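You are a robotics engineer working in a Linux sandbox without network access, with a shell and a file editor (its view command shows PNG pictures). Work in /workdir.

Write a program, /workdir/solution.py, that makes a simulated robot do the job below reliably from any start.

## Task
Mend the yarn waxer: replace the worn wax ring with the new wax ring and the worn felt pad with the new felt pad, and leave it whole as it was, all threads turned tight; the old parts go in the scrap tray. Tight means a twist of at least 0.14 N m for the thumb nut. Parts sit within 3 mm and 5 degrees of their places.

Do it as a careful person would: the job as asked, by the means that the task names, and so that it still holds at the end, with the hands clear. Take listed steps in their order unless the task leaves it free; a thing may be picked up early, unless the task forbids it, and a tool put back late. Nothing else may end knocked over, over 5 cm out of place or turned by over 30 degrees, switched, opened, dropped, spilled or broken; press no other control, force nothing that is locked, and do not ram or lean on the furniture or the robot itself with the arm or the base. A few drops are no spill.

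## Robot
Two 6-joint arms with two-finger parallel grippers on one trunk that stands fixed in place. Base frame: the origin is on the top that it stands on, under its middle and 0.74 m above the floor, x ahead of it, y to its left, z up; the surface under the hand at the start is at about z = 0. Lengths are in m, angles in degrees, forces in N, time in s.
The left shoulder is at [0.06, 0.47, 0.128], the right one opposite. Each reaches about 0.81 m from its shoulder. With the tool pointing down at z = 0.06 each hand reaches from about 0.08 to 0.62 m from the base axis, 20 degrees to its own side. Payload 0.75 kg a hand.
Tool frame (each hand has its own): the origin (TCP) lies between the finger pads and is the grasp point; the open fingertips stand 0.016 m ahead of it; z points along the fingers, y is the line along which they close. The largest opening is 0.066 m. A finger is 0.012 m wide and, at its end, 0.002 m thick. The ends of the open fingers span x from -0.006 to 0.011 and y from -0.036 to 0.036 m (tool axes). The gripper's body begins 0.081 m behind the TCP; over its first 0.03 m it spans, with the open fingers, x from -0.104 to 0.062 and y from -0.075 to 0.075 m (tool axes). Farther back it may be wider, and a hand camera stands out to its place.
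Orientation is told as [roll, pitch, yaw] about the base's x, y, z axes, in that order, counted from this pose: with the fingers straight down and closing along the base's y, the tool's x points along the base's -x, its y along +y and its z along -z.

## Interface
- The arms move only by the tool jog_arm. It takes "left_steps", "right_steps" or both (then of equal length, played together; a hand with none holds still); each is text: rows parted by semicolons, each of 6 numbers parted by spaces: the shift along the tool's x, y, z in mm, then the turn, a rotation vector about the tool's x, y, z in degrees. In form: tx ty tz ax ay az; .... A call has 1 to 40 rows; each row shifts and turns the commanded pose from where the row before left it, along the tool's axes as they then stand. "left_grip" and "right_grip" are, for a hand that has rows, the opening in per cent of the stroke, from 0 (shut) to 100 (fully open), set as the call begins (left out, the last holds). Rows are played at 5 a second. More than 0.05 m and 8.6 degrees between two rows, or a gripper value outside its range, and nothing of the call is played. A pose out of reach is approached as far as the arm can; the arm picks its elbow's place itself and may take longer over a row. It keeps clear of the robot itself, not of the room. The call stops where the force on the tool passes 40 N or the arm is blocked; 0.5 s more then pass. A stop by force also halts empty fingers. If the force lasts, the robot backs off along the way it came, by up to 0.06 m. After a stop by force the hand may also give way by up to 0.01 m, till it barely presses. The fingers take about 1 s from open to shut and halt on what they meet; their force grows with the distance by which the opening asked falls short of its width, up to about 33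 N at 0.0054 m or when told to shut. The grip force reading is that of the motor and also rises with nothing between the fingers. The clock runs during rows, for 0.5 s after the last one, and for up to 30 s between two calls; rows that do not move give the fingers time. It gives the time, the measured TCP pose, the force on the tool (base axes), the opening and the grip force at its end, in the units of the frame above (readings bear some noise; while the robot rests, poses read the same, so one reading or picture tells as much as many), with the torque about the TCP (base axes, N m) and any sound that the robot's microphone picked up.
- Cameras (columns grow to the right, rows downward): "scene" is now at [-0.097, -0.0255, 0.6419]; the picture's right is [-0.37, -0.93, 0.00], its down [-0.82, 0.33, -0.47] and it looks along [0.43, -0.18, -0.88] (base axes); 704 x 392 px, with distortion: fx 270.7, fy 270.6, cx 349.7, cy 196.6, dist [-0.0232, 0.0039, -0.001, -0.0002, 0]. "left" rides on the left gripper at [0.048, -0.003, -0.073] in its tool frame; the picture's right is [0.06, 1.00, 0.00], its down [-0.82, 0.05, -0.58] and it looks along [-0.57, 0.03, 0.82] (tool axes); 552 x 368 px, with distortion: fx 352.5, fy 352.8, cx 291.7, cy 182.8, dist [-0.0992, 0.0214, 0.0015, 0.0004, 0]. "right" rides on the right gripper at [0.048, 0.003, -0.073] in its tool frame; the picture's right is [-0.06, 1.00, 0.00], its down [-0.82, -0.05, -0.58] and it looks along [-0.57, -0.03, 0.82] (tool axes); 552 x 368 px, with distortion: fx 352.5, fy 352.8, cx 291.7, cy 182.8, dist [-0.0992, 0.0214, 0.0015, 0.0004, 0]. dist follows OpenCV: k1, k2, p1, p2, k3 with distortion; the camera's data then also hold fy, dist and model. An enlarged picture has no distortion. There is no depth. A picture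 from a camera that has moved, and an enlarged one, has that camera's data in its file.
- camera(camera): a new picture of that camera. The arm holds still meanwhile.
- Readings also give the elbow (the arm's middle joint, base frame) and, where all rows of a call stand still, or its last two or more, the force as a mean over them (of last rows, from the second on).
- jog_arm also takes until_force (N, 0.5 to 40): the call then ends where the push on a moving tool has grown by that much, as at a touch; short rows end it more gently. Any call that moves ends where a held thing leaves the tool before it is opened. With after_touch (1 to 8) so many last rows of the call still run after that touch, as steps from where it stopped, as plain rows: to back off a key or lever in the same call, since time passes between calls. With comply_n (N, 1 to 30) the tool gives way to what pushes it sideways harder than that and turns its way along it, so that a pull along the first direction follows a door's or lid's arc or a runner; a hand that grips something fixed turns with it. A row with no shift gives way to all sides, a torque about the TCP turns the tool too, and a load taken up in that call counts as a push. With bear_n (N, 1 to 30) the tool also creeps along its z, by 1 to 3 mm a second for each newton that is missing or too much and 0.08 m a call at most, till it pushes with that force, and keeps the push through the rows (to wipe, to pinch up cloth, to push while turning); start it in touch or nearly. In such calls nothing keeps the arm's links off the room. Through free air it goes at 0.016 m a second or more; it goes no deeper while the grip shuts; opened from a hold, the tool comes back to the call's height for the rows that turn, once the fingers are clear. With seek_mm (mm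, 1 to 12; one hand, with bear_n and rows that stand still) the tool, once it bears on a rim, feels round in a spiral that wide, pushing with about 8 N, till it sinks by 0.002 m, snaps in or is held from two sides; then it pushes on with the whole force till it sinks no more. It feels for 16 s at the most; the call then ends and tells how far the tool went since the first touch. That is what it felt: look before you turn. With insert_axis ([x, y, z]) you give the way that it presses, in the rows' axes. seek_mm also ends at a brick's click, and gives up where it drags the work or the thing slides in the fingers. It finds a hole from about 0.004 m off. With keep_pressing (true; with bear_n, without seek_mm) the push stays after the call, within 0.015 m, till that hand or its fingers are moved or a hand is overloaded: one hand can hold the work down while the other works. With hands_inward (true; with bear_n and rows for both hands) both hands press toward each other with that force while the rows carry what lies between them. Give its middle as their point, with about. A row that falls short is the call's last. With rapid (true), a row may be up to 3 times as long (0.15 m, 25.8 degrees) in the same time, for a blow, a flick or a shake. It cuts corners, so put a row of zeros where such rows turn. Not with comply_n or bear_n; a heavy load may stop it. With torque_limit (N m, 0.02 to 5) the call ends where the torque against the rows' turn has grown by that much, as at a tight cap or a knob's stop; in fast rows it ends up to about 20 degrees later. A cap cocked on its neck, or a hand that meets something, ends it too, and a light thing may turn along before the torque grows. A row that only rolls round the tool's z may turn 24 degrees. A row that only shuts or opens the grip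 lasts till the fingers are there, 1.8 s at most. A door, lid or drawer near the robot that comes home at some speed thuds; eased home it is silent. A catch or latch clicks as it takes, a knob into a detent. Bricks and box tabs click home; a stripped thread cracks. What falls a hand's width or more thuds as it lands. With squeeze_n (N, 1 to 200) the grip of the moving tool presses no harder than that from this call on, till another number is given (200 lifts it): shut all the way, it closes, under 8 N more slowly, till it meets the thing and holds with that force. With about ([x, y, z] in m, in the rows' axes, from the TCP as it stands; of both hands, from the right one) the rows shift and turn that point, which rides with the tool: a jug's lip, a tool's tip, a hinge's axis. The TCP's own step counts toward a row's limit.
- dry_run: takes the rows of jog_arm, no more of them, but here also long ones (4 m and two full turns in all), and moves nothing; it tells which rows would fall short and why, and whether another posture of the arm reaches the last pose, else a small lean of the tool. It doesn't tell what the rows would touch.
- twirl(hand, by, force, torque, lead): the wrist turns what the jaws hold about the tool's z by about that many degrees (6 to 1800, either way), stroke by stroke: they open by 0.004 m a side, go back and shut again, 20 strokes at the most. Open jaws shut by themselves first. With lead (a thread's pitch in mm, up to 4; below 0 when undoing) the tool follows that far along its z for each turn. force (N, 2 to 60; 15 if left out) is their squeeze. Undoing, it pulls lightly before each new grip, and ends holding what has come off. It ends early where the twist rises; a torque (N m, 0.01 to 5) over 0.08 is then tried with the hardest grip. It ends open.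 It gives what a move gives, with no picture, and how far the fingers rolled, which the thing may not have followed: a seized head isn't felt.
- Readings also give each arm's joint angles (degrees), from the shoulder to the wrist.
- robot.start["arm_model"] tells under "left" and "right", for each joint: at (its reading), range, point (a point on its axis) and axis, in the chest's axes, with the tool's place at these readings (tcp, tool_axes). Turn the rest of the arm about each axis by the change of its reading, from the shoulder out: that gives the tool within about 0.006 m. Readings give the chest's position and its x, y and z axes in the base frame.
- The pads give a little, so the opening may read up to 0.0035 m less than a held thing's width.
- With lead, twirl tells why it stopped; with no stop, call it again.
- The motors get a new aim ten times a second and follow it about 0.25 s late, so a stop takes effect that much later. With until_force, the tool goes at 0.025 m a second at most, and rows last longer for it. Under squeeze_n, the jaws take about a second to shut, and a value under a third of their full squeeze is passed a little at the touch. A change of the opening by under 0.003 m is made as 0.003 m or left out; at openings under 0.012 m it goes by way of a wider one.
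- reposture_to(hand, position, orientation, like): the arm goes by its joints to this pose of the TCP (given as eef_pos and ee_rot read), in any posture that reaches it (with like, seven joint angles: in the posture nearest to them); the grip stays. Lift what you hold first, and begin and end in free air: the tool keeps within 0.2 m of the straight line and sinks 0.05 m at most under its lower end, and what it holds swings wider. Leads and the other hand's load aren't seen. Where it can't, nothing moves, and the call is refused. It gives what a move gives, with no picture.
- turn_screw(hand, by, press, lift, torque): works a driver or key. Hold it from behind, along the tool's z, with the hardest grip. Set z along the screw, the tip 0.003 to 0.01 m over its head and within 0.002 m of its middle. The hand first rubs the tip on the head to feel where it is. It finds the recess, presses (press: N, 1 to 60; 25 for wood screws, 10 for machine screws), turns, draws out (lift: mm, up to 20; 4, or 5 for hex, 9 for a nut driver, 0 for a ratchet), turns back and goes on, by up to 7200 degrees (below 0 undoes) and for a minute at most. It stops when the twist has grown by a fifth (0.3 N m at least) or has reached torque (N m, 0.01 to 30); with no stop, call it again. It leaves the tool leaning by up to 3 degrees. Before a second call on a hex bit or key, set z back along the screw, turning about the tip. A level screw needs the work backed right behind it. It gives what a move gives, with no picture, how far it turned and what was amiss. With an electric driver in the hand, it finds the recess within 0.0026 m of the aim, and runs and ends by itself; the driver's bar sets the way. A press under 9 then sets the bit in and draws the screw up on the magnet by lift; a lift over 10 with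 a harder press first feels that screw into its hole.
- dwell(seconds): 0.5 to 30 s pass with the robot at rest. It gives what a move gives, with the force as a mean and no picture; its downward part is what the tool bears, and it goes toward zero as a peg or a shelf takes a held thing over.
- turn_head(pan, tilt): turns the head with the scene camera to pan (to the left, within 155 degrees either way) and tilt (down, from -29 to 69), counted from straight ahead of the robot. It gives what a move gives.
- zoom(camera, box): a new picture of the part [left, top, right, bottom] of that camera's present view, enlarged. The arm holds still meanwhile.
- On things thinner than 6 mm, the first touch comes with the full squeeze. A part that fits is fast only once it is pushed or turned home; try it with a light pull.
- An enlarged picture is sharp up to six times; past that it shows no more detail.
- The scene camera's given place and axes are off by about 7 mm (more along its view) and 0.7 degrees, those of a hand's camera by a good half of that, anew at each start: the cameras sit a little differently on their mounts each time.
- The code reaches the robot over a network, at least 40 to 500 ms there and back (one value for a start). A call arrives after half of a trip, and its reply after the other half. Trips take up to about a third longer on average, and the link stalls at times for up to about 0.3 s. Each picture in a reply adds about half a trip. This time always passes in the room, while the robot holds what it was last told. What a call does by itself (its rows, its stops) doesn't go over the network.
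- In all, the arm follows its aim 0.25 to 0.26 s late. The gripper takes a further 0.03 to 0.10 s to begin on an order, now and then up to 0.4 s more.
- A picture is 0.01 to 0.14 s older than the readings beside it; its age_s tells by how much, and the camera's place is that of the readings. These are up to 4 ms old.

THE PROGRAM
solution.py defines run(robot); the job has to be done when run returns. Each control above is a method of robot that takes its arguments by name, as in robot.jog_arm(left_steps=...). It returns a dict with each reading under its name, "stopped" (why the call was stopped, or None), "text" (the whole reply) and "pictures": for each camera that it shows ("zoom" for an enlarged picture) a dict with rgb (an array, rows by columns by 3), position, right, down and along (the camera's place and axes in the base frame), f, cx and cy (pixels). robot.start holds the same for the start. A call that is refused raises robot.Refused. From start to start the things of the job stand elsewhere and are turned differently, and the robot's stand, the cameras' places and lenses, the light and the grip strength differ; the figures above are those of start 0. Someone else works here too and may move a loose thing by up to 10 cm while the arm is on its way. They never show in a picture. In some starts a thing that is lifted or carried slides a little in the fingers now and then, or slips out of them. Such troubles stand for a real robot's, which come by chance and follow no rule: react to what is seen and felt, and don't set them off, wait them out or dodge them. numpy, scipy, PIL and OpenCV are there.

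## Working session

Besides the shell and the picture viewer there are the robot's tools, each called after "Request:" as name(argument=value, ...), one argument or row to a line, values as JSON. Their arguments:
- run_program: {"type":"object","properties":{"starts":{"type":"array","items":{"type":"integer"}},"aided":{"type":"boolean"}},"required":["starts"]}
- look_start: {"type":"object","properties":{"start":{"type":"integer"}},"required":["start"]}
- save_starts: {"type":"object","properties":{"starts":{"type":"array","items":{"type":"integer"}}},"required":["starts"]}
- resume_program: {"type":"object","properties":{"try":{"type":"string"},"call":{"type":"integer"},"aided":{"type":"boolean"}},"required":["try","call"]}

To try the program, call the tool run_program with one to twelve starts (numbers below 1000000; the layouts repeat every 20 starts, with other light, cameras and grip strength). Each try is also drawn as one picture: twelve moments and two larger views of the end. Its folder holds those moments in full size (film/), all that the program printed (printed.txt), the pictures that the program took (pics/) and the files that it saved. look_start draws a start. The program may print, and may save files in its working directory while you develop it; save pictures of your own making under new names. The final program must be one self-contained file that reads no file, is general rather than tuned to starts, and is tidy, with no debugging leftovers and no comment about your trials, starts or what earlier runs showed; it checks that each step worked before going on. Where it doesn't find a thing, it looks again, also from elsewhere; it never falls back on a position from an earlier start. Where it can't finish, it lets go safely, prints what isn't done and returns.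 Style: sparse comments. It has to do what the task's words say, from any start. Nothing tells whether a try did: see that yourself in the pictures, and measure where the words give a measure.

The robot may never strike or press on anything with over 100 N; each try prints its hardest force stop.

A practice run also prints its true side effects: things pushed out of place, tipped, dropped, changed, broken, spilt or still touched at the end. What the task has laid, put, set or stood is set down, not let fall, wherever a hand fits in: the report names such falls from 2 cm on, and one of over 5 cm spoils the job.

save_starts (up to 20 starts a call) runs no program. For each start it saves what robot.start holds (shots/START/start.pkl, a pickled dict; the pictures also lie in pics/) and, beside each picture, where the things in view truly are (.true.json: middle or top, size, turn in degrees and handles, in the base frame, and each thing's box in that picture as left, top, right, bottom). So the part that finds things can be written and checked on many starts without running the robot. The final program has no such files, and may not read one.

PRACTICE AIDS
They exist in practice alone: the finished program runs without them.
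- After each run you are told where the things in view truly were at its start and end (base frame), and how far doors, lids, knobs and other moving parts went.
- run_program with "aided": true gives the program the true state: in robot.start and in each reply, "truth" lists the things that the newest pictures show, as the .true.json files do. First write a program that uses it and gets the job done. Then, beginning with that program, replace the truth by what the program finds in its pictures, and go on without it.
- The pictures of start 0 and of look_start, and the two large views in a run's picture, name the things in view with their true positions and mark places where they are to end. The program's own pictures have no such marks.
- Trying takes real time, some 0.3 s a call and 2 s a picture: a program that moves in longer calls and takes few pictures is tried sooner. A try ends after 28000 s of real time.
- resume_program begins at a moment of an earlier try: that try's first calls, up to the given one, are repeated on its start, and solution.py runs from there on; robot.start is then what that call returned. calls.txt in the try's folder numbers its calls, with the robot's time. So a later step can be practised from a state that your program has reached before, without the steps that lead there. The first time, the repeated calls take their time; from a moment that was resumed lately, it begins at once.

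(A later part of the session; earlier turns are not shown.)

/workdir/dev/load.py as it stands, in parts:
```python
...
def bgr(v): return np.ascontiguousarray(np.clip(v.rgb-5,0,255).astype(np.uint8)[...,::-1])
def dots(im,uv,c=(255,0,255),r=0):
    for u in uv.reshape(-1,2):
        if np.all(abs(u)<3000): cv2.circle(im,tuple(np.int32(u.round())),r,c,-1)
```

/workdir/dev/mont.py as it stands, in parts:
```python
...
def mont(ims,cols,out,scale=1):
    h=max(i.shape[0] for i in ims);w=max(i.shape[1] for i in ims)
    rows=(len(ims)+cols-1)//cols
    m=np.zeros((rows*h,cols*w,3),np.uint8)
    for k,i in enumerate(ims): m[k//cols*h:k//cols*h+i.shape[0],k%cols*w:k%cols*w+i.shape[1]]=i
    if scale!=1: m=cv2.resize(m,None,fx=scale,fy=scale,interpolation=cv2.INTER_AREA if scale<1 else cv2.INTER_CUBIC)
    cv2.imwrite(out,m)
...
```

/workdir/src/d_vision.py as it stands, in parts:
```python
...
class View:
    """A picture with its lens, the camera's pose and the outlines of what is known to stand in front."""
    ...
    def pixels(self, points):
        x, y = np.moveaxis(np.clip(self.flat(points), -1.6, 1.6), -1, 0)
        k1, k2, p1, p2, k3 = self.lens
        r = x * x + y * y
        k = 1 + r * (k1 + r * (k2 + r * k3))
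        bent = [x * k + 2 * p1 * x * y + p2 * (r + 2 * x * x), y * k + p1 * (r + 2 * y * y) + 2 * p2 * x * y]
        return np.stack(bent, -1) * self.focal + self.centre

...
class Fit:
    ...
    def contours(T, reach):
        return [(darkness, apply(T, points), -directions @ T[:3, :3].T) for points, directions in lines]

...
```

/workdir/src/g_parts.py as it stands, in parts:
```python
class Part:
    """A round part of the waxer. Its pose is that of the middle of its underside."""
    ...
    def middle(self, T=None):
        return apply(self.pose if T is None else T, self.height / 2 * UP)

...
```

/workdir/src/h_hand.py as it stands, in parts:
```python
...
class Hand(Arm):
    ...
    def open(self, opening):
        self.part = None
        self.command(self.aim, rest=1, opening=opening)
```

```bash
cd /workdir && cat src/e_calib.py src/f_table.py src/g_parts.py src/h_hand.py src/i_bench.py
```

```text
class Calibration:
    """A Kalman filter over the errors of both arms and of the head camera, with the waxer as its landmark."""
    ARM = np.r_[np.array([0.6, 0.8, 0.5, 2.5, 1.5, 1.7]) * DEG, [0.4 * MM] * 3, [0.3 * DEG] * 3]
    SLACK = variances([0.4 * MM] * 3, [0.1 * DEG] * 3)

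    def __init__(self):
        self.state = np.zeros(33)
        self.errors = {"right": self.state[:12], "left": self.state[12:24], "scene": self.state[24:30]}
        self.spread = variances(self.ARM, self.ARM, [8 * MM] * 3, [0.7 * DEG] * 3, np.zeros(3))

    @property
    def waxer(self):
        return upright([*self.state[30:32], 0], self.state[32])

    def place_waxer(self, T):
        self.state[30:] = *T[:2, 3], np.arctan2(T[1, 0], T[0, 0])
        self.spread[30:], self.spread[:, 30:] = 0, 0
        self.loosen_waxer(20 * MM, 4 * DEG)

    def loosen_waxer(self, shift, angle):
        self.spread[30:, 30:] += variances(shift, shift, angle)

    def sight(self, view, camera, contours, reaches, guess=None):
        """Learns from a view of the waxer and gives its pose there. camera() is the pose under the present errors."""
        kept = self.state.copy()
        for stage in (reaches, (3, 2)):
            view.pose, T, H = camera(), self.waxer, np.zeros((6, 33))
            for i in range(33):
                self.state[i] += 1e-5
                H[:, i] = twist_to(T, view.pose @ inv(camera()) @ self.waxer) / 1e-5
                self.state[i] -= 1e-5
            expected = H @ self.spread @ H.T + self.SLACK
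            fit = Fit(view, T, expected, contours, stage, twist_to(T, T if guess is None else guess))
            if fit.share < 0.55 or fit.count < 30:
                self.state[:] = kept
                return None
            gain = self.spread @ H.T @ np.linalg.inv(expected)
            self.state += gain @ fit.twist
            guess = camera() @ inv(view.pose) @ fit.pose
        self.spread -= gain @ (expected - fit.spread) @ gain.T
        view.pose = camera()
        return guess
CELL = 2.5 * MM
CELLS = np.stack(np.meshgrid(np.arange(-0.08, 0.66, CELL), np.arange(-0.62, 0.56, CELL), indexing="ij"), -1)


def cell_of(points):
    index = np.rint((np.asarray(points)[..., :2] - CELLS[0, 0]) / CELL).astype(int)
    return tuple(np.moveaxis(np.clip(index, 0, np.array(CELLS.shape[:2]) - 1), -1, 0))


def cells_in(T, half):
    return (abs((CELLS - T[:2, 3]) @ T[:2, :2]) < half).all(-1)


def cells_near(point, radius):
    return np.linalg.norm(CELLS - point[:2], axis=-1) < radius


def grown(cells, margin):
    size = 2 * int(round(margin / CELL)) + 1
    return cv2.dilate(np.float32(cells), cv2.getStructuringElement(cv2.MORPH_ELLIPSE, (size, size)))


def ramp(value, zero, one):
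    return np.clip((value - zero) / (one - zero), -1, 1)


def greenness(view):
    red, yellow, _ = cv2.split(view.tint)
    return np.minimum((ramp(red, -0.2, -0.3) + ramp(0.6 * yellow - red, 0.2, 0.3)) / 2, ramp(yellow, 0.2, 0.1))


def greyness(view):
    return np.minimum(ramp(view.tint[..., 1], -0.2, -0.3), ramp(view.tint[..., 2], -1.0, -0.8))


def woodness(view):
    red, yellow, light = cv2.split(view.tint)
    return np.minimum(ramp(np.hypot(red + 0.15 * light, yellow + 0.22 * light), 0.22, 0.16), ramp(light, -1.3, -1.1))


def from_above(view, image, z):
    """An image laid over the table's cells at height z, zero where the view doesn't show them."""
    points = np.dstack([CELLS, np.full(CELLS.shape[:2], z)])
    return sample(np.float32(image), view.pixels(points)) * view.shows(points)


def find_rectangle(evidence, half, where=True, yaws=np.arange(-180, 0, 6) * DEG):
    """The pose of the rectangle that is best filled with evidence and bare round about, and its score up to 1."""
    span = np.arange(-1, 1.001, 1 / int((norm(half) + 0.02) / CELL)) * int((norm(half) + 0.02) / CELL) * CELL
    offsets = np.stack(np.meshgrid(span, span, indexing="ij"), -1)

    def trial(yaw):
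        beyond = (abs(offsets @ turn(yaw * UP)[:2, :2]) - half).max(-1)
        inside = np.clip(0.5 - beyond / CELL, 0, 1)
        around = (1 - inside) * (beyond < 0.014)
        kernel = (inside / inside.sum() - around / around.sum()) / 2
        scores = np.where(where, cv2.filter2D(np.float32(evidence), -1, kernel, borderType=cv2.BORDER_CONSTANT), -1)
        best = np.unravel_index(scores.argmax(), scores.shape)
        return scores[best], yaw, best

    _, rough, _ = max(map(trial, yaws))
    score, yaw, best = max(map(trial, rough + np.arange(-3, 4) * DEG))
    return upright([*CELLS[best], 0], yaw), score


def hand_underside(opening):
    """Points on the fingers, the camera and the body of a hand, in its tool frame."""
    points = [grid(0.085, 0.075, TIPS - 0.095, 0.012) - [0.02, 0, 0], grid(0.022, 0.024, TIPS - 0.075) + [0.048, 0, 0]]
    for h in np.arange(0, 0.09, 0.005):
        xs = np.linspace(-1.3 * MM - 0.36 * h, 8.5 * MM + 0.2 * h, 3)
        ys = opening / 2 + np.array([0, 2 * MM + 0.45 * h])
        points.append([[x, side * y, TIPS - h] for x, y, side in product(xs, ys, (1, -1))])
    return np.vstack(points)


class Room:
    """How much room a hand has over a map of heights."""
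    MARGINS = np.array([0, 2.5, 5, 10, 15, 20]) * MM

    def __init__(self, heights):
        self.maps = np.dstack([grown(heights, margin) for margin in self.MARGINS])

    def around(self, points):
        """The count of margins that the points keep, for each set of points along the last axis but one."""
        return (self.maps[cell_of(points)] < points[..., 2:] - 0.3 * MM).all(-2).sum(-1)
class Part:
    """A round part of the waxer. Its pose is that of the middle of its underside."""

    def __init__(self, name, diameter, height, seat, bevel, tint, hole=4.7, neck=0):
        self.name, self.tint = name, np.float32(tint)
        self.radius, self.height, self.seat, self.hole = diameter * MM / 2, height * MM, seat * MM, hole * MM
        self.solid = puck(self.radius, neck * MM, self.height, bevel * MM)
        self.gap = min(4 * MM, 0.28 * self.height) if hole else 2 * MM
        self.pose = None

    def middle(self, T=None):
        return apply(self.pose if T is None else T, self.height / 2 * UP)

    def face(self, view, T):
        return self.height if apply(inv(T), view.pose[:3, 3])[2] > self.height / 2 else 0.0

    def contours(self, view):
        def at(T, reach):
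            found = [(view.colour, *view.along(view.outline(apply(T, self.solid)), 72))]
            if self.hole and reach < 9:
                rim = view.outline(apply(T, circle(self.hole, self.face(view, T))))
                found.append((view.colour, *view.along(rim, 20)))
            return found
        return at

    def likeness(self, view):
        """How well each pixel has the part's colour, from -1 to 1."""
        low, high = self.tint
        return ramp(np.max(np.maximum(low - view.tint, view.tint - high) * [1, 1, 0.4], axis=2), 0.0, -0.05)

    def search(self, view, T, radius):
        """Slides the part's outline over the picture by up to radius, to where edges and colour agree best."""
        middle, distance = self.middle(T), norm(self.middle(T) - view.pose[:3, 3])
        uv, normals = view.across(*view.along(view.outline(apply(T, self.solid)), 48))
        reach = radius / distance * view.focal[0]
        step = np.arange(-reach, reach + 1, max(1.0, reach / 25))
        shifts = np.stack(np.meshgrid(step, step), -1).reshape(-1, 1, 2)
        xx, xy, yy = np.moveaxis(sample(view.edges, uv + shifts), -1, 0)
        edges = xx * normals[:, 0] ** 2 + 2 * xy * normals.prod(1) + yy * normals[:, 1] ** 2
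        colour = sample(np.float32(self.likeness(view)) * view.clear, uv + 0.3 * (uv.mean(0) - uv) + shifts)
        scores = edges.mean(1) + 0.3 * colour.mean(1)
        shift = shifts[scores.argmax(), 0] / view.focal
        return shifted(T, view.pose[:3, :2] @ shift * apply(inv(view.pose), middle)[2])

    def fit(self, view, T, shift, height, lean, guess=None, reaches=(8, 6, 4, 3, 2, 2)):
        """Fits the part, which is expected at T within these deviations, counted along its own axes."""
        axes = np.kron(np.eye(2), T[:3, :3])
        spread = axes @ variances(shift, shift, height, lean, lean, 1e-3) @ axes.T
        return Fit(view, T, spread, self.contours(view), reaches, twist_to(T, T if guess is None else guess))


def waxer_contours(view, stack):
    """The plate's outline, and those of the porcelain discs and the nut where they stand out from what is behind."""
    green = 3 * np.tanh(-(view.tint[..., 0] + WOOD[0]) / 0.24)
    images = {"disc": np.sqrt(view.rgb.min(2)), "nut": -np.sqrt(view.rgb.max(2))}
    alike = {"disc": ("disc",), "nut": ("weight", "pad", "ring")}
    bodies = [("plate", PLATE)] + [(part.name.split()[-1], part.solid + part.seat * UP) for part in stack]
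    posts = [puck(0.012, PLATE_TOP, 0.065, 0) + [side * 0.085, 0, 0] for side in (1, -1)]
    posts.append(puck(0.005, PLATE_TOP, STUD_TOP, 0))

    def at(T, reach):
        outlines = [view.outline(apply(T, solid)) for _, solid in bodies]
        corners = [view.flat(outline) for outline in outlines]
        found, margin = [], min(reach, 8) + 2
        for i, (kind, _) in enumerate(bodies):
            if kind != "plate" and (kind not in images or reach > 6):
                continue
            points, directions = view.along(outlines[i], 200 if kind == "plate" else 60)
            hiding = corners[i + 1:] + [corners[k] for k in range(i) if bodies[k][0] in alike[kind]]
            if kind == "plate":
                hiding += [view.flat(view.outline(apply(T, post))) for post in posts]
            shown = ~np.any([view.covered(points, c, margin) for c in hiding] + [np.zeros(len(points))], 0)
            found.append((images.get(kind, green), points[shown], directions[shown]))
        return found
    return at
SAFE_HEIGHT = 0.155


class Slipped(Trouble):
    """A part has left the fingers."""


class Hand(Arm):
    """An arm with its camera and the part that it holds."""

    def __init__(self, robot, side, error):
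        super().__init__(robot, side, error)
        self.told_mount = self.mount = inv(self.read) @ View(robot.start["pictures"][side]).pose
        self.part, self.hold = None, None

    def camera(self):
        return self.pose @ self.mount

    def look(self):
        view = View(self.robot.camera(camera=self.side)["pictures"][self.side])
        self.read = view.pose @ inv(self.told_mount)
        self.q = self.chain.solve(self.read, self.q)
        view.pose = self.camera()
        for finger in fingers(self.width + (2 * MM if self.part else 0)):
            view.screen(apply(self.pose, finger))
        return view

    def calibrate(self):
        view = self.look()
        view.screens = []
        mount, share = find_mount(view, self.pose, self.width)
        if share > 0.6:
            self.mount = mount
        return share > 0.85

    def solids(self):
        """Convex solids that hold the hand and the arm."""
        elbow, wrist = self.chain.links(self.q)[2][[2, 4]]
        ball = slab(0.055, 0.055, -0.055, 0.055, 0.03)
        hand = np.vstack([hand_underside(self.STROKE), grid(0.085, 0.075, -0.14, 0.1) - [0.02, 0, 0]])
        return [apply(self.pose, hand)] + [np.vstack([ball + a, ball + b]) for a, b in (
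            (wrist, apply(self.pose, -0.14 * UP)), (wrist, elbow), (elbow, self.chain.shoulder))]

    def check_hold(self):
        if self.part and self.width < 2 * self.part.radius - 8 * MM:
            raise Slipped("the %s slipped out of the fingers" % self.part.name)

    def go(self, goal, **options):
        for _ in range(3):
            stopped = self.move(goal, **options)
            self.check_hold()
            if not stopped or norm(twist_to(self.pose, goal)[:3]) < 4 * MM:
                return
            if "force" in stopped or "blocked" in stopped:
                break
        raise Trouble("the %s hand was stopped on its way: %s" % (self.side, stopped))

    def rise(self, **options):
        if self.pose[2, 3] < SAFE_HEIGHT - 8 * MM:
            self.go(at_height(self.pose, SAFE_HEIGHT), **options)

    def travel(self, goal, **options):
        """Goes up, across over everything, and down to goal."""
        self.rise()
        above = at_height(goal, max(goal[2, 3], SAFE_HEIGHT))
        roll = [wrap(yaw_of(T) - self.bearing(T[:3, 3])) for T in (self.pose, goal)]
        if abs(roll[1] - roll[0]) > 90 * DEG:
            halfway = (self.pose[:3, 3] + above[:3, 3]) / 2
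            self.go(hand_pose(halfway, self.bearing(halfway) + np.mean(roll)))
        self.go(above, **options)
        if above[2, 3] > goal[2, 3] + MM:
            self.go(goal, step=0.02)

    def withdraw(self):
        goal = hand_pose([0.3, self.chain.shoulder[1], 0.21], 0)
        if norm(twist_to(self.pose, goal)[:3]) > 0.02:
            self.travel(goal)

    def vantage(self, target, back, height):
        """A pose that much short of target, from which the camera looks at it."""
        yaw = self.bearing(target)
        back = max(back, norm((target - self.chain.shoulder)[:2]) - 0.54)
        return at_height(hand_pose(target - back * turn(yaw * UP)[:, 0], yaw), height)

    def feel_to(self, goal, force=12):
        """A slow, short move that ends at a touch. Gives how far short of goal it ended."""
        self.move(goal, step=0.005, until_force=force)
        return float(twist_to(self.pose, goal)[:3] @ unit(goal[:3, 2]))

    def grip(self, squeeze):
        self.command(self.aim, rest=1, opening=0, squeeze_n=squeeze)

    def open(self, opening):
        self.part = None
        self.command(self.aim, rest=1, opening=opening)
class Lost(Trouble):
    """A thing is not where it was thought to be."""


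class Bench:
    """What lies where on the table, as the cameras tell it."""
    AREA = grid(0.26, 0.52, 0) + [0.3, -0.05, 0]

    def __init__(self, robot):
        self.robot, self.calibration = robot, Calibration()
        self.right, self.left = (Hand(robot, side, self.calibration.errors[side]) for side in ("right", "left"))
        any_ = [[-9, -9, -9], [9, 9, 9]]
        self.lower_disc = Part("lower disc", 48.3, 9, 35, 0.7, any_)
        self.old_ring = Part("worn wax ring", 38, 16, 44, 1, any_)
        self.disc = Part("porcelain disc", 48.3, 9, 60, 0.7, any_)
        self.old_pad = Part("worn felt pad", 32, 9, 69, 0.7, any_)
        self.weight = Part("brass weight", 34, 16, 78, 1, any_)
        self.nut = Part("thumb nut", 29.8, 19, 96, 2, any_, hole=0, neck=5)
        self.ring = Part("new wax ring", 38, 16, 44, 1, [[-0.35, 0.22, -0.5], [0.1, 1.0, 1.2]])
        self.pad = Part("new felt pad", 32, 9, 69, 0.7, [[0.4, -0.7, -2.0], [1.8, -0.1, -0.2]])
        self.stack = [self.lower_disc, self.old_ring, self.disc, self.old_pad, self.weight, self.nut]
        self.loose = []
        self.head = self.waxer = self.tray = self.board = self.wood = self.strange = None

    def zoom(self, points):
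        """An enlarged view of these points from the head."""
        self.head.pose = self.head_camera()
        uv = self.head.pixels(points)
        low, high = np.clip(uv.min(0), 0, self.head.size - 20), np.clip(uv.max(0), 20, self.head.size)
        view = View(self.robot.zoom(camera="scene", box=[int(v) for v in (*low, *high)])["pictures"]["zoom"])
        view.told = view.pose
        view.pose = nudged(view.told, self.calibration.errors["scene"])
        for solid in self.right.solids() + self.left.solids():
            view.screen(solid)
        return view

    def head_camera(self):
        return nudged(self.head.told, self.calibration.errors["scene"])

    def aim_head(self, pan, tilt):
        self.robot.turn_head(pan=pan, tilt=tilt)
        self.head = View(self.robot.camera(camera="scene")["pictures"]["scene"])
        self.head.told = self.head.pose

    def find_waxer(self):
        view = self.zoom(self.AREA)
        T, score = find_rectangle(from_above(view, greenness(view), PLATE_TOP), PLATE_HALF)
        if score < 0.45:
            raise Lost("the waxer can't be seen")
        self.calibration.place_waxer(T)
        view = self.zoom(apply(T, grid(0.14, 0.08, 0.02)))
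        self.sight(view, lambda: nudged(view.told, self.calibration.errors["scene"]), T)

    def sight(self, view, camera, guess=None):
        reaches = (8, 6, 4, 3, 2) if guess is None else (25, 15, 10, 6, 4, 3, 2)
        T = self.calibration.sight(view, camera, waxer_contours(view, self.stack), reaches, guess)
        if T is None:
            raise Lost("the waxer isn't where it was")
        self.waxer = T

    def sight_waxer(self, hand, view, roughly=False):
        guess = None
        if roughly:
            yaws = self.calibration.state[32] + np.radians([-6, 0, 6])
            evidence = from_above(view, greenness(view), PLATE_TOP)
            guess = find_rectangle(evidence, PLATE_HALF, cells_near(self.waxer[:3, 3], 0.07), yaws)[0]
        self.calibration.loosen_waxer(0.7 * MM, 0.4 * DEG)
        self.sight(view, hand.camera, guess)

    def on_spindle(self, height, yaw=0.0):
        return upright(apply(self.waxer, height * UP), yaw)

    def survey(self):
        """Finds the board, the tray, the bare wood and whatever else stands on the table."""
        view = self.zoom(self.AREA)
        known = cells_in(self.waxer, PLATE_HALF + 5 * MM)
        grey = np.where(known, -1, from_above(view, greyness(view), BOARD_TOP))
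        self.board, _ = find_rectangle(grey, BOARD_HALF)
        known |= cells_in(self.board, BOARD_HALF + 5 * MM)
        self.tray, score = find_rectangle(np.where(known, -1, grey), TRAY_HALF + 2 * MM)
        wood = from_above(view, woodness(view), 0)
        self.wood = wood > 0
        self.strange = (wood < 0) & ~known & ~cells_in(self.tray, TRAY_HALF + 15 * MM)
        return view

    def floor(self):
        """The heights of the surfaces on which a part can lie."""
        heights = np.zeros(CELLS.shape[:2], np.float32)
        heights[cells_in(self.board, BOARD_HALF)] = BOARD_TOP
        heights[cells_in(self.tray, TRAY_HALF)] = TRAY_FLOOR
        heights[cells_in(self.waxer, PLATE_HALF)] = PLATE_TOP
        return heights

    def room(self, but=None, spindle=True):
        """The room over the table. Things unknown, such as the leaflet, are taken to rise steeply from their outline."""
        heights = np.maximum(self.floor(), 2 * CELL * cv2.distanceTransform(np.uint8(self.strange), cv2.DIST_L2, 3) - 0.03)
        rim = cells_in(self.tray, TRAY_HALF + 3 * MM) & ~cells_in(self.tray, TRAY_HALF - 8 * MM)
        things = [(rim, TRAY_RIM), (cells_near(np.zeros(2), 0.06), 0.06), (cells_near(np.zeros(2), 0.03), 1)]
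        things += [(cells_near(hand.chain.shoulder, 0.125), 0.14) for hand in (self.right, self.left)]
        things += [(cells_near(apply(self.waxer, [x, 0, 0]), 0.015), 0.068) for x in (-0.085, 0.085)]
        things += [(cells_near(self.waxer[:3, 3], 0.025), 0.118)] * spindle
        things += [(cells_near(part.middle(), part.radius), apply(part.pose, part.solid)[:, 2].max())
                   for part in self.loose if part is not but and part.pose is not None]
        for cells, height in things:
            heights[cells] = np.maximum(heights[cells], height)
        return Room(heights)

    def find_new(self, view, part):
        evidence = from_above(view, part.likeness(view), 0.02) * ~cells_in(self.waxer, PLATE_HALF)
        T, score = find_rectangle(evidence * (grown(self.strange, 0) == 0), np.full(2, 0.85 * part.radius), yaws=[0])
        if score < 0.3:
            raise Lost("the %s can't be seen" % part.name)
        part.pose = upright(T[:3, 3] + self.floor()[cell_of(T[:3, 3])] * UP)
        self.loose.append(part)

    def refine(self, view, part):
        """Measures a loose part near where it is thought to lie."""
        guess = part.search(view, part.pose, 0.02)
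        fit = part.fit(view, part.pose, 0.02, 2 * MM, 1 * DEG, guess)
        if fit.share < 0.6:
            raise Lost("the %s isn't where it was" % part.name)
        part.pose = fit.pose
```

```bash
cd /workdir && cat src/j_job.py dev/tail.py dev/load.py dev/show.sh dev/mont.py; cat layouts.txt | head -50
```

```text
SQUEEZE = 20
PITCH = 1 * MM
STROKE_TURN = 168 * DEG
YAWS = np.arange(-180, 180, 15) * DEG


def backed(T, up, back=0.0):
    return T @ upright([back, 0, -up])


class Job:
    def __init__(self, robot):
        self.bench = Bench(robot)
        self.right, self.left = self.bench.right, self.bench.left

    def get_bearings(self):
        bench = self.bench
        for hand in (self.right, self.left):
            hand.withdraw()
            hand.calibrate()
        bench.aim_head(-5, 62)
        bench.find_waxer()
        for hand in (self.left, self.right):
            hand.travel(hand.vantage(bench.waxer[:3, 3], 0.11, 0.17))
            bench.sight_waxer(hand, hand.look(), roughly=True)
            hand.withdraw()
        view = bench.survey()
        for part in (bench.ring, bench.pad):
            bench.find_new(view, part)

    @staticmethod
    def natural_hold(part):
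        return pose(FINGERS_DOWN, [TIP_MIDDLE, 0, TIPS + part.gap])

    def best_pose(self, hand, room, poses, opening):
        """Of these hand poses the one with most room, and its merit."""
        points = hand_underside(opening)
        best = None, -np.inf
        for T in poses:
            if hand.reaches(T) and hand.reaches(at_height(T, SAFE_HEIGHT)):
                merit = room.around(apply(T, points)) - 0.6 * abs(wrap(yaw_of(T) - hand.bearing(T[:3, 3])))
                if merit > best[1]:
                    best = T, merit
        return best

    def plan_grasp(self, hand, part):
        poses = [part.pose @ upright(np.zeros(3), yaw) @ inv(self.natural_hold(part)) for yaw in YAWS]
        return self.best_pose(hand, self.bench.room(but=part), poses, 2 * part.radius + 0.016)[0]

    def close_on(self, hand, part, T, grasp):
        hand.go(backed(grasp, part.height + 6 * MM), step=0.015, opening=2 * part.radius + 0.016)
        hand.settle(backed(grasp, part.height + 4 * MM), within=1.2 * MM)
        if hand.feel_to(grasp) > 4 * MM:
            raise Lost("the fingers met something beside the %s" % part.name)
        hand.settle(grasp)
        hold = inv(hand.pose) @ T
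        hand.grip(SQUEEZE)
        if abs(hand.width - 2 * part.radius + 1.5 * MM) > 3.5 * MM:
            raise Lost("the fingers missed the %s" % part.name)
        hand.part, hand.hold = part, shifted(hold, [0, -part.middle(hold)[1], 0])

    def pick(self, hand, part):
        grasp = self.plan_grasp(hand, part)
        hand.travel(backed(grasp, 0.055, 0.02), opening=hand.STROKE)
        hold = inv(grasp) @ part.pose
        self.bench.refine(hand.look(), part)
        self.close_on(hand, part, part.pose, part.pose @ inv(hold))
        hand.go(shifted(hand.pose, 0.02 * UP), step=0.01)

    def look_at_waxer(self):
        hand, bench = self.right, self.bench
        hand.travel(hand.vantage(bench.waxer[:3, 3], 0.07, 0.16), **({} if hand.part else {"opening": hand.STROKE}))
        bench.sight_waxer(hand, self.look_past_part(hand) if hand.part else hand.look())

    def look_past_part(self, hand):
        """Measures how the part lies in the fingers, and gives the view with that part screened off."""
        view = hand.look()
        T = hand.pose @ hand.hold
        fit = hand.part.fit(view, T, 2 * MM, 1.5 * MM, 3 * DEG, reaches=(12, 8, 6, 4, 3, 2, 2))
        if fit.share > 0.6:
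            hand.hold = inv(hand.pose) @ fit.pose
        view.screen(apply(hand.pose @ hand.hold, hand.part.solid))
        return view

    def hand_over_spindle(self, height):
        """The right hand's pose that has the held part upright on the spindle's line, at this height."""
        hand = self.right
        now = hand.pose @ hand.hold
        return pose(turn(swing(now[:3, 2], UP)) @ now[:3, :3], apply(self.bench.waxer, height * UP)) @ inv(hand.hold)

    def slide(self, start, end):
        """Takes the held part along the spindle in short steps. Gives the height that it gets to."""
        hand, goal = self.right, self.hand_over_spindle(0)
        for height in np.linspace(start, end, int(abs(end - start) / 0.014) + 2)[1:]:
            stopped = hand.move(shifted(goal, height * self.bench.waxer[:3, 2]), step=0.005, until_force=18)
            hand.check_hold()
            if stopped:
                break
        return (inv(self.bench.waxer) @ hand.pose @ hand.hold)[2, 3]

    def take_off(self, part):
        hand, bench = self.right, self.bench
        self.look_at_waxer()
        T = bench.on_spindle(part.seat, hand.bearing(bench.waxer[:3, 3]))
        grasp = T @ inv(self.natural_hold(part))
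        hand.go(at_height(grasp, STUD_TOP + TIPS + 0.02))
        self.close_on(hand, part, T, grasp)
        if self.slide(part.seat, STUD_TOP + 8 * MM) < STUD_TOP:
            raise Trouble("the %s doesn't come off the spindle" % part.name)
        bench.stack.remove(part)

    def put_on(self, part):
        hand, bench = self.right, self.bench
        self.look_at_waxer()
        hand.go(self.hand_over_spindle(STUD_TOP + 0.02), step=0.02)
        hand.go(self.hand_over_spindle(STUD_TOP + 0.01))
        self.look_past_part(hand)
        hand.settle(self.hand_over_spindle(STUD_TOP + 4 * MM), within=0.6 * MM)
        height = self.slide(STUD_TOP + 4 * MM, part.seat - 1 * MM)
        if height > part.seat + 3 * MM:
            raise Trouble("the %s doesn't go down the spindle" % part.name)
        self.let_go(hand)
        bench.loose.remove(part)
        bench.stack.append(part)

    def let_go(self, hand):
        hand.open(2 * hand.part.radius + 0.012)
        hand.go(backed(hand.pose, 0.02), step=0.01)
        hand.rise()

    def free_spot(self, part, hands):
        """A place on bare wood where these hands can set the part down and take it up."""
        bench = self.bench
        room, points = bench.room(but=part), hand_underside(2 * part.radius + 0.016)
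        bare = grown(~bench.wood | (room.maps[..., 0] > 0), part.radius + 0.015) == 0
        reach = [np.linalg.norm(CELLS - hand.chain.shoulder[:2], axis=2) for hand in (self.right, self.left)]
        usable = bare & (CELLS[..., 0] > 0.03)
        for distance in reach[:len(hands)]:
            usable &= (distance > 0.24) & (distance < 0.55)
        spots = CELLS[::4, ::4][usable[::4, ::4]]
        if not len(spots):
            raise Trouble("there is no free place for the %s" % part.name)
        spots = np.c_[spots, np.zeros(len(spots))]
        merit = -8 * np.linalg.norm(spots - bench.waxer[:3, 3], axis=1)
        if len(hands) == 1:
            merit -= 3 * (reach[1][cell_of(spots)] < 0.62)
        for hand in hands:
            bearing, best = np.arctan2(*(spots - hand.chain.shoulder).T[1::-1]), -np.inf
            for yaw in YAWS[::2]:
                T = upright(np.zeros(3), yaw) @ inv(self.natural_hold(part))
                best = np.maximum(best, room.around(apply(T, points) + spots[:, None]) - 0.6 * abs(wrap(yaw - bearing)))
            merit += best
        return spots[merit.argmax()]

    def set_down(self, hand, spot):
        part = hand.part
        poses = [upright(spot, yaw) @ inv(hand.hold) for yaw in YAWS]
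        goal, _ = self.best_pose(hand, self.bench.room(but=part), poses, 2 * part.radius + 0.012)
        T = goal @ hand.hold
        hand.travel(shifted(goal, 0.035 * UP))
        self.look_past_part(hand)
        goal = T @ inv(hand.hold)
        hand.go(shifted(goal, 8 * MM * UP), step=0.01)
        hand.settle(shifted(goal, 6 * MM * UP), within=1.5 * MM)
        hand.feel_to(shifted(goal, -1 * MM * UP), force=8)
        part.pose = at_height(hand.pose @ hand.hold, spot[2])
        if part not in self.bench.loose:
            self.bench.loose.append(part)
        self.let_go(hand)

    def park(self, part):
        self.set_down(self.right, self.free_spot(part, [self.right]))

    def scrap(self, part):
        bench = self.bench
        side = 1 if part is bench.old_pad else -1
        self.set_down(self.right, apply(bench.tray, [side * 0.028, 0, TRAY_FLOOR]))

    def fetch(self, part):
        if self.plan_grasp(self.right, part) is None:
            self.right.withdraw()
            self.pick(self.left, part)
            self.set_down(self.left, self.free_spot(part, [self.right, self.left]))
            self.left.withdraw()
        self.pick(self.right, part)

    def stroke_middle(self):
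        """The yaw about which the right hand has most room to turn the nut."""
        hand, room = self.right, self.bench.room(spindle=False)
        centre, points = apply(self.bench.waxer, 0.112 * UP), hand_underside(0.045)
        bearing = hand.bearing(centre)
        sweep = np.linspace(-0.5, 0.5, 13) * STROKE_TURN

        def merit(middle):
            rooms = [room.around(apply(hand_pose(centre, middle + yaw), points)) for yaw in sweep]
            return min(rooms) - abs(middle - bearing + 25 * DEG)
        return max(bearing + np.arange(-60, 61, 10) * DEG, key=merit)

    def grip_nut(self, height, yaw):
        hand, nut = self.right, self.bench.nut
        T = self.bench.on_spindle(height, yaw)
        grasp = T @ pose(FINGERS_DOWN, (TIPS + nut.gap) * UP)
        if hand.pose[2, 3] > grasp[2, 3] + 0.01:
            hand.travel(backed(grasp, 0.026), opening=0.046)
            hand.settle(backed(grasp, 0.022), within=1.2 * MM)
            hand.feel_to(grasp)
        else:
            hand.roll(wrap(yaw_of(hand.pose) - hand.bearing(T[:3, 3])) - wrap(yaw - hand.bearing(T[:3, 3])), spin=22 * DEG)
        hand.settle(grasp, within=1 * MM, tries=4)
        hold = inv(hand.pose) @ T
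        hand.grip(200)
        if abs(hand.width - 2 * nut.radius + 1.5 * MM) > 3.5 * MM:
            raise Lost("the fingers missed the thumb nut")
        hand.part, hand.hold = nut, shifted(hold, [0, -hold[1, 3], 0])

    def nut_lifts(self):
        """Tries the held nut with a light pull."""
        hand, start = self.right, self.right.pose
        hand.move(shifted(start, 5 * MM * UP), step=0.003, until_force=20)
        if hand.pose[2, 3] - start[2, 3] > 2.5 * MM:
            return True
        hand.move(start, step=0.003, until_force=30)
        return False

    def unscrew(self):
        hand, bench, nut = self.right, self.bench, self.bench.nut
        self.look_at_waxer()
        middle, height, rise = self.stroke_middle(), nut.seat, PITCH * STROKE_TURN / (2 * np.pi)
        for stroke in range(30):
            self.grip_nut(height, middle - STROKE_TURN / 2)
            hand.roll(-STROKE_TURN, -rise, spin=8 * DEG if stroke == 0 else 21 * DEG)
            height = min(height + rise, nut.seat + 6.5 * MM)
            if stroke >= 12 and self.nut_lifts():
                if self.slide(height + 4 * MM, STUD_TOP + 8 * MM) > STUD_TOP:
                    bench.stack.remove(nut)
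                    return
            hand.open(0.042)
        raise Trouble("the thumb nut doesn't come off")

    def screw(self):
        hand, bench, nut = self.right, self.bench, self.bench.nut
        self.look_at_waxer()
        middle, rise = self.stroke_middle(), PITCH * STROKE_TURN / (2 * np.pi)
        hand.go(self.hand_over_spindle(STUD_TOP + 0.02), step=0.02)
        hand.go(self.hand_over_spindle(STUD_TOP + 0.01))
        self.look_past_part(hand)
        hand.settle(self.hand_over_spindle(STUD_TOP + 3 * MM), within=0.4 * MM, tries=10)
        height = self.slide(STUD_TOP + 3 * MM, nut.seat + 5 * MM)
        if height > nut.seat + 9 * MM:
            raise Trouble("the thumb nut doesn't go on the stud")
        height = nut.seat + 6.5 * MM
        bench.loose.remove(nut)
        bench.stack.append(nut)
        for stroke in range(20):
            hand.open(0.042)
            self.grip_nut(height, middle + STROKE_TURN / 2)
            hand.move(shifted(hand.pose, -1 * MM * UP), until_force=10)
            if hand.roll(STROKE_TURN, rise, spin=(21 if stroke < 10 else 8) * DEG, torque_limit=0.12):
                break
            height = max(height - rise, nut.seat)
        for _ in range(8):
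            hand.roll(4 * DEG, rest=1)
            if abs(hand.twist) > 0.26:
                break
        self.let_go(hand)

    def mend(self):
        bench = self.bench
        self.get_bearings()
        self.unscrew()
        self.park(bench.nut)
        for part, away in ((bench.weight, self.park), (bench.old_pad, self.scrap), (bench.disc, self.park),
                           (bench.old_ring, self.scrap)):
            self.take_off(part)
            away(part)
        for part in (bench.ring, bench.disc, bench.pad, bench.weight):
            self.fetch(part)
            self.put_on(part)
        self.fetch(bench.nut)
        self.screw()
        self.look_at_waxer()
        self.right.withdraw()


def run(robot):
    Job(robot).mend()


# ---- development logging, not part of the solution ----
import pickle as _pickle, traceback as _tb, time as _time
np.set_printoptions(precision=1, suppress=True, linewidth=200)
_LOG = []
_OUT = open("log.txt", "w")
def _say(*a): print(*a, file=_OUT, flush=True)
class _Spy:
    def __init__(s, robot): s.r, s.start, s.Refused, s.n, s.truth = robot, robot.start, robot.Refused, 0, {}; s.keep(robot.start)
    def keep(s, reply):
        for t in reply.get("truth") or []:
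            if "centre" in t: s.truth[t["name"] + (" L" if t["name"] == "porcelain disc" and abs(t["centre"][2] - .039) < .002 else "")] = t
    def __getattr__(s, name):
        def call(**k):
            s.n += 1
            reply = getattr(s.r, name)(**k); s.keep(reply); s.last = reply
            if name == "jog_arm":
                side = "right" if "right_steps" in k else "left"
                rows = np.array([r.split() for r in k[side + "_steps"].split(";")], float)
                _say("   #%d %s" % (s.n, side[0]), rows.sum(0), {a: round(b, 2) for a, b in k.items() if "steps" not in a} or "", "p", np.array(reply[side + "_eef_pos"]) * 1e3,
                     "F", np.array(reply[side + "_ft_force"]), "tz %.2f w %.1f" % (reply[side + "_wrist_torque"][2], reply[side + "_gripper_width"] * 1e3),
                     ("STOP " + reply["stopped"][:90]) if reply["stopped"] else "", "".join(" SOUND " + l for l in reply["text"].split("\n") if "sound" in l.lower() or "heard" in l.lower()))
            if name in ("camera", "zoom"): s.pic = list(reply["pictures"].values())[0]; s.picn = s.n; _say("   #%d" % s.n, name, k)
            return reply
        return call
def _wrap(cls, name, after=None):
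    f = getattr(cls, name)
    def g(self, *a, **k):
        if not after: _say(name, *[getattr(x, "name", getattr(x, "side", "")) for x in a], "(after #%d)" % _SPY.n)
        r = f(self, *a, **k)
        if after: after(self, r, *a, **k)
        return r
    setattr(cls, name, g)
def _fit(self, fit, view, T, *a, **k):
    t = twist_to(T, fit.pose)
    _say("  fit", self.name, "at", fit.pose[:3, 3] * 1e3, "moved", t[:3] * 1e3, np.degrees(t[3:5]), "share %.2f" % fit.share)
    _LOG.append(dict(kind="part", n=_SPY.picn, pic=_SPY.pic, pose=view.pose, screens=list(view.screens), name=self.name, T=T, fit=fit.pose, args=a, truth=dict(_SPY.truth),
                     hands={h.side: (h.pose, h.width, getattr(h.part, "name", None)) for h in (_JOB.right, _JOB.left)}))
def _sight(self, r, view, *a, **k):
    _say("  waxer", self.waxer[:3, 3] * 1e3, "tilt %.2f" % np.degrees(tilt_of(self.waxer)), "errR", np.degrees(self.right.error[:6]))
    _LOG.append(dict(kind="waxer", n=_SPY.picn, pic=_SPY.pic, pose=view.pose, screens=list(view.screens), T=self.waxer, stack=[p.name for p in self.stack], truth=dict(_SPY.truth)))
def _move(self, r, goal, **k):
    _say("        miss", twist_to(goal, self.pose)[:3] * 1e3, "lag", np.degrees(self.lag)[:5].round(2).tolist(), "s", self.strain[:5])
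_wrap(Arm, "move", _move)
_wrap(Part, "fit", _fit); _wrap(Bench, "sight", _sight)
for _n in [n for n, f in vars(Job).items() if callable(f) and n[0] != "_" and n not in ("natural_hold", "best_pose", "hand_over_spindle", "plan_grasp")]: _wrap(Job, _n)
_init = Job.__init__
def _init2(self, robot):
    global _JOB
    _JOB = self; _init(self, robot)
Job.__init__ = _init2
_run = run
def run(robot):
    global _SPY
    _SPY = _Spy(robot)
    try: _run(_SPY)
    except Exception: _say(_tb.format_exc()); print(_tb.format_exc()[-600:])
    _pickle.dump(_LOG, open("log.pkl", "wb"))
import pickle,sys,glob,json,os,time
sys.path.insert(0,'/workdir/dev')
from mont import mont
for _f in sorted(glob.glob('/workdir/src/*.py')): exec(compile(open(_f).read(),_f,'exec'))
np.set_printoptions(precision=2,suppress=True,linewidth=190)
def readpose(r,side):
    return pose(Rotation.from_euler("xyz", r[side + "_ee_rot"], degrees=True).as_matrix()@FINGERS_DOWN,r[side+"_eef_pos"])
def bgr(v): return np.ascontiguousarray(np.clip(v.rgb-5,0,255).astype(np.uint8)[...,::-1])
def dots(im,uv,c=(255,0,255),r=0):
    for u in uv.reshape(-1,2):
        if np.all(abs(u)<3000): cv2.circle(im,tuple(np.int32(u.round())),r,c,-1)
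#!/bin/bash
# show.sh RUN FROM TO : log lines between two call numbers, compacted
python3 - "$@" <<'P'
import sys,re
L=open('/workdir/runs/%s/log.txt'%sys.argv[1]).read().replace('\n        miss',' miss').split('\n')
a,b=int(sys.argv[2]),int(sys.argv[3]);n=0
for l in L:
    m=re.match(r'   #(\d+)',l)
    if m:n=int(m.group(1))
    if a<=n<=b and not l.startswith(('  File','    ','Trace')):
        if len(sys.argv)<5: l=re.sub(r' lag .*','',l)
        l=re.sub(r'\s+',' ',l).replace('[ ','[').replace('. ',' ').replace("'",'').replace('until_force','uf').replace('right_grip','g').replace('left_grip','g').replace('squeeze_n','sq').replace('stopped in row','row').replace('the force on the tool changed by as much as was asked','touch')
        print(l[:230])
P
import cv2,sys,numpy as np
def mont(ims,cols,out,scale=1):
    h=max(i.shape[0] for i in ims);w=max(i.shape[1] for i in ims)
    rows=(len(ims)+cols-1)//cols
    m=np.zeros((rows*h,cols*w,3),np.uint8)
    for k,i in enumerate(ims): m[k//cols*h:k//cols*h+i.shape[0],k%cols*w:k%cols*w+i.shape[1]]=i
    if scale!=1: m=cv2.resize(m,None,fx=scale,fy=scale,interpolation=cv2.INTER_AREA if scale<1 else cv2.INTER_CUBIC)
    cv2.imwrite(out,m)
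if __name__=='__main__':
    ims=[]
    for f in sys.argv[3:]:
        i=cv2.imread(f);cv2.putText(i,f.split('/')[-1][:9],(3,14),0,0.5,(255,255,0),1);ims.append(i)
    mont(ims,int(sys.argv[1]),'/workdir/pics/m.png',float(sys.argv[2]))
--- 0 [0.3363, 0.1042, 0.2389] [0.35, -0.2273, 0.2407] [-22.0, 62.1] [-0.097  -0.0255  0.6419] [0.06, 0.47, 0.0]
    yarn waxer [0.232, -0.053, 0.054] [0.22, 0.1, 0.108] -66.0
    porcelain disc [0.232, -0.053, 0.039] [0.048, 0.048, 0.009] -66.0
    wax ring [0.263, 0.159, 0.02] [0.038, 0.038, 0.016] 143.0
    porcelain disc [0.232, -0.053, 0.064] [0.048, 0.048, 0.009] -66.0
    felt pad [0.18, 0.205, 0.017] [0.032, 0.032, 0.009] -45.0
    brass weight [0.232, -0.053, 0.086] [0.034, 0.034, 0.016] -66.0
    thumb nut [0.232, -0.053, 0.105] [0.03, 0.03, 0.019] -66.0
    scrap tray [0.344, -0.312, 0.011] [0.15, 0.12, 0.022] -83.0
    waxer parts board [0.288, 0.201, 0.006] [0.2, 0.22, 0.012] -84.0
    leaflet [0.552, -0.024, 0.133] [0.42, 0.193, 0.265] -87.0
--- 1 [0.3477, 0.058, 0.2384] [0.3111, -0.2792, 0.2981] [-16.1, 65.5] [-0.099  -0.0177  0.6381] [0.06, 0.47, 0.0]
    yarn waxer [0.156, -0.09, 0.054] [0.22, 0.1, 0.108] -99.0
    porcelain disc [0.156, -0.09, 0.039] [0.048, 0.048, 0.009] -99.0
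    wax ring [0.133, 0.153, 0.02] [0.038, 0.038, 0.016] -90.0
    porcelain disc [0.156, -0.09, 0.064] [0.048, 0.048, 0.009] -99.0
    felt pad [0.214, 0.185, 0.017] [0.032, 0.032, 0.009] -132.0
    brass weight [0.156, -0.09, 0.086] [0.034, 0.034, 0.016] -99.0
    thumb nut [0.156, -0.09, 0.105] [0.03, 0.03, 0.019] -99.0
    leaflet [0.502, -0.116, 0.133] [0.42, 0.193, 0.265] -92.0
    waxer parts board [0.229, 0.171, 0.006] [0.2, 0.22, 0.012] -101.0
    scrap tray [0.218, -0.33, 0.011] [0.15, 0.12, 0.022] -60.0
--- 2 [0.346, 0.0662, 0.2389] [0.354, -0.2209, 0.2406] [-19.3, 57.6] [-0.0905 -0.0245  0.6475] [0.06, 0.47, 0.0]
    yarn waxer [0.307, -0.087, 0.054] [0.22, 0.1, 0.108] -93.0
    porcelain disc [0.307, -0.087, 0.039] [0.048, 0.048, 0.009] -93.0
    wax ring [0.265, 0.207, 0.02] [0.038, 0.038, 0.016] -88.0
    porcelain disc [0.307, -0.087, 0.064] [0.048, 0.048, 0.009] -93.0
    felt pad [0.197, 0.245, 0.017] [0.032, 0.032, 0.009] 179.0
    brass weight [0.307, -0.087, 0.086] [0.034, 0.034, 0.016] -93.0
    thumb nut [0.307, -0.087, 0.105] [0.03, 0.03, 0.019] -93.0
    worn wax ring [0.307, -0.087, 0.052] [0.038, 0.038, 0.016] -93.0
    worn felt pad [0.307, -0.087, 0.073] [0.032, 0.032, 0.009] -93.0
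    leaflet [0.518, -0.152, 0.133] [0.42, 0.193, 0.265] -100.0
    scrap tray [0.285, -0.337, 0.011] [0.15, 0.12, 0.022] -95.0
    waxer parts board [0.272, 0.242, 0.006] [0.2, 0.22, 0.012] -98.0
--- 3 [0.3953, 0.4709, 0.2032] [0.2733, -0.3175, 0.3636] [-28.6, 67.3] [-0.1064 -0.0292  0.6362] [0.06, 0.47, 0.0]
    yarn waxer [0.219, -0.12, 0.054] [0.22, 0.1, 0.108] -106.0
    porcelain disc [0.219, -0.12, 0.039] [0.048, 0.048, 0.009] -106.0
    wax ring [0.17, 0.129, 0.02] [0.038, 0.038, 0.016] 136.0
    porcelain disc [0.219, -0.12, 0.064] [0.048, 0.048, 0.009] -106.0
    felt pad [0.262, 0.141, 0.017] [0.032, 0.032, 0.009] 138.0
    brass weight [0.219, -0.12, 0.086] [0.034, 0.034, 0.016] -106.0
    thumb nut [0.219, -0.12, 0.105] [0.03, 0.03, 0.019] -106.0
    scrap tray [0.218, -0.345, 0.011] [0.15, 0.12, 0.022] -83.0
    leaflet [0.431, -0.123, 0.133] [0.42, 0.193, 0.265] -90.0
    waxer parts board [0.198, 0.15, 0.006] [0.2, 0.22, 0.012] -89.0
--- 4 [0.2749, 0.0867, 0.277] [0.3088, -0.1705, 0.2405] [7.2, 53.0] [-0.0816  0.0099  0.6537] [0.06, 0.47, 0.0]
    yarn waxer [0.247, -0.046, 0.054] [0.22, 0.1, 0.108] -107.0
    porcelain disc [0.247, -0.046, 0.039] [0.048, 0.048, 0.009] -107.0
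    wax ring [0.167, 0.246, 0.02] [0.038, 0.038, 0.016] 174.0
```

```bash
cd /workdir && cat > dev/v1.py <<'E'
exec(open('/workdir/dev/load.py').read())
run=sys.argv[1]; sel=sys.argv[2] if len(sys.argv)>2 else ''
L=pickle.load(open('runs/%s/log.pkl'%run,'rb'))
class R: pass
def parts():
    import types
    b=types.SimpleNamespace()
    src=open('/workdir/src/i_bench.py').read()
    return None
P={"thumb nut":Part("thumb nut", 29.8, 19, 96, 2, [[0]*3]*2, hole=0, neck=5),"brass weight":Part("brass weight", 34, 16, 78, 1, [[0]*3]*2)}
ims=[]
for e in L:
    if e['kind']!='part': continue
    v=View(e['pic']); v.pose=e['pose']; p=P[e['name']]
    im=bgr(v); s=3
    c=v.pixels(p.middle(e['T'])); x0,y0=int(max(0,c[0]-110)),int(max(0,c[1]-110))
    im=cv2.resize(im,None,fx=s,fy=s,interpolation=cv2.INTER_CUBIC)
    for T,col in((e['T'],(0,255,255)),(e['fit'],(255,0,255))):
        for _,pts,_ in p.contours(v)(T,2): dots(im,(v.pixels(pts)+.5)*s-.5,col,1)
    ims.append(im[y0*s:(y0+220)*s,x0*s:(x0+220)*s])
    print(e['n'],e['name'],e['hands']['right'][1])
mont(ims,2,'pics/m.png')
E
python3 dev/v1.py 018_start0; ls runs/018_start0 runs/018_start0/pics
```

```text
97 thumb nut 0.0287
122 brass weight 0.0336
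runs/018_start0:
calls.txt
film
film.png
log.pkl
log.txt
pics
printed.txt
solution.py

runs/018_start0/pics:
000_left.json
000_left.png
000_right.json
000_right.png
000_scene.json
000_scene.png
002_right.json
002_right.png
005_left.json
005_left.png
007_scene.json
007_scene.png
008_zoom.json
008_zoom.png
009_zoom.json
009_zoom.png
011_left.json
011_left.png
015_right.json
015_right.png
018_zoom.json
018_zoom.png
020_right.json
020_right.png
119_right.json
119_right.png
128_right.json
128_right.png
147_right.json
147_right.png
156_right.json
156_right.png
```

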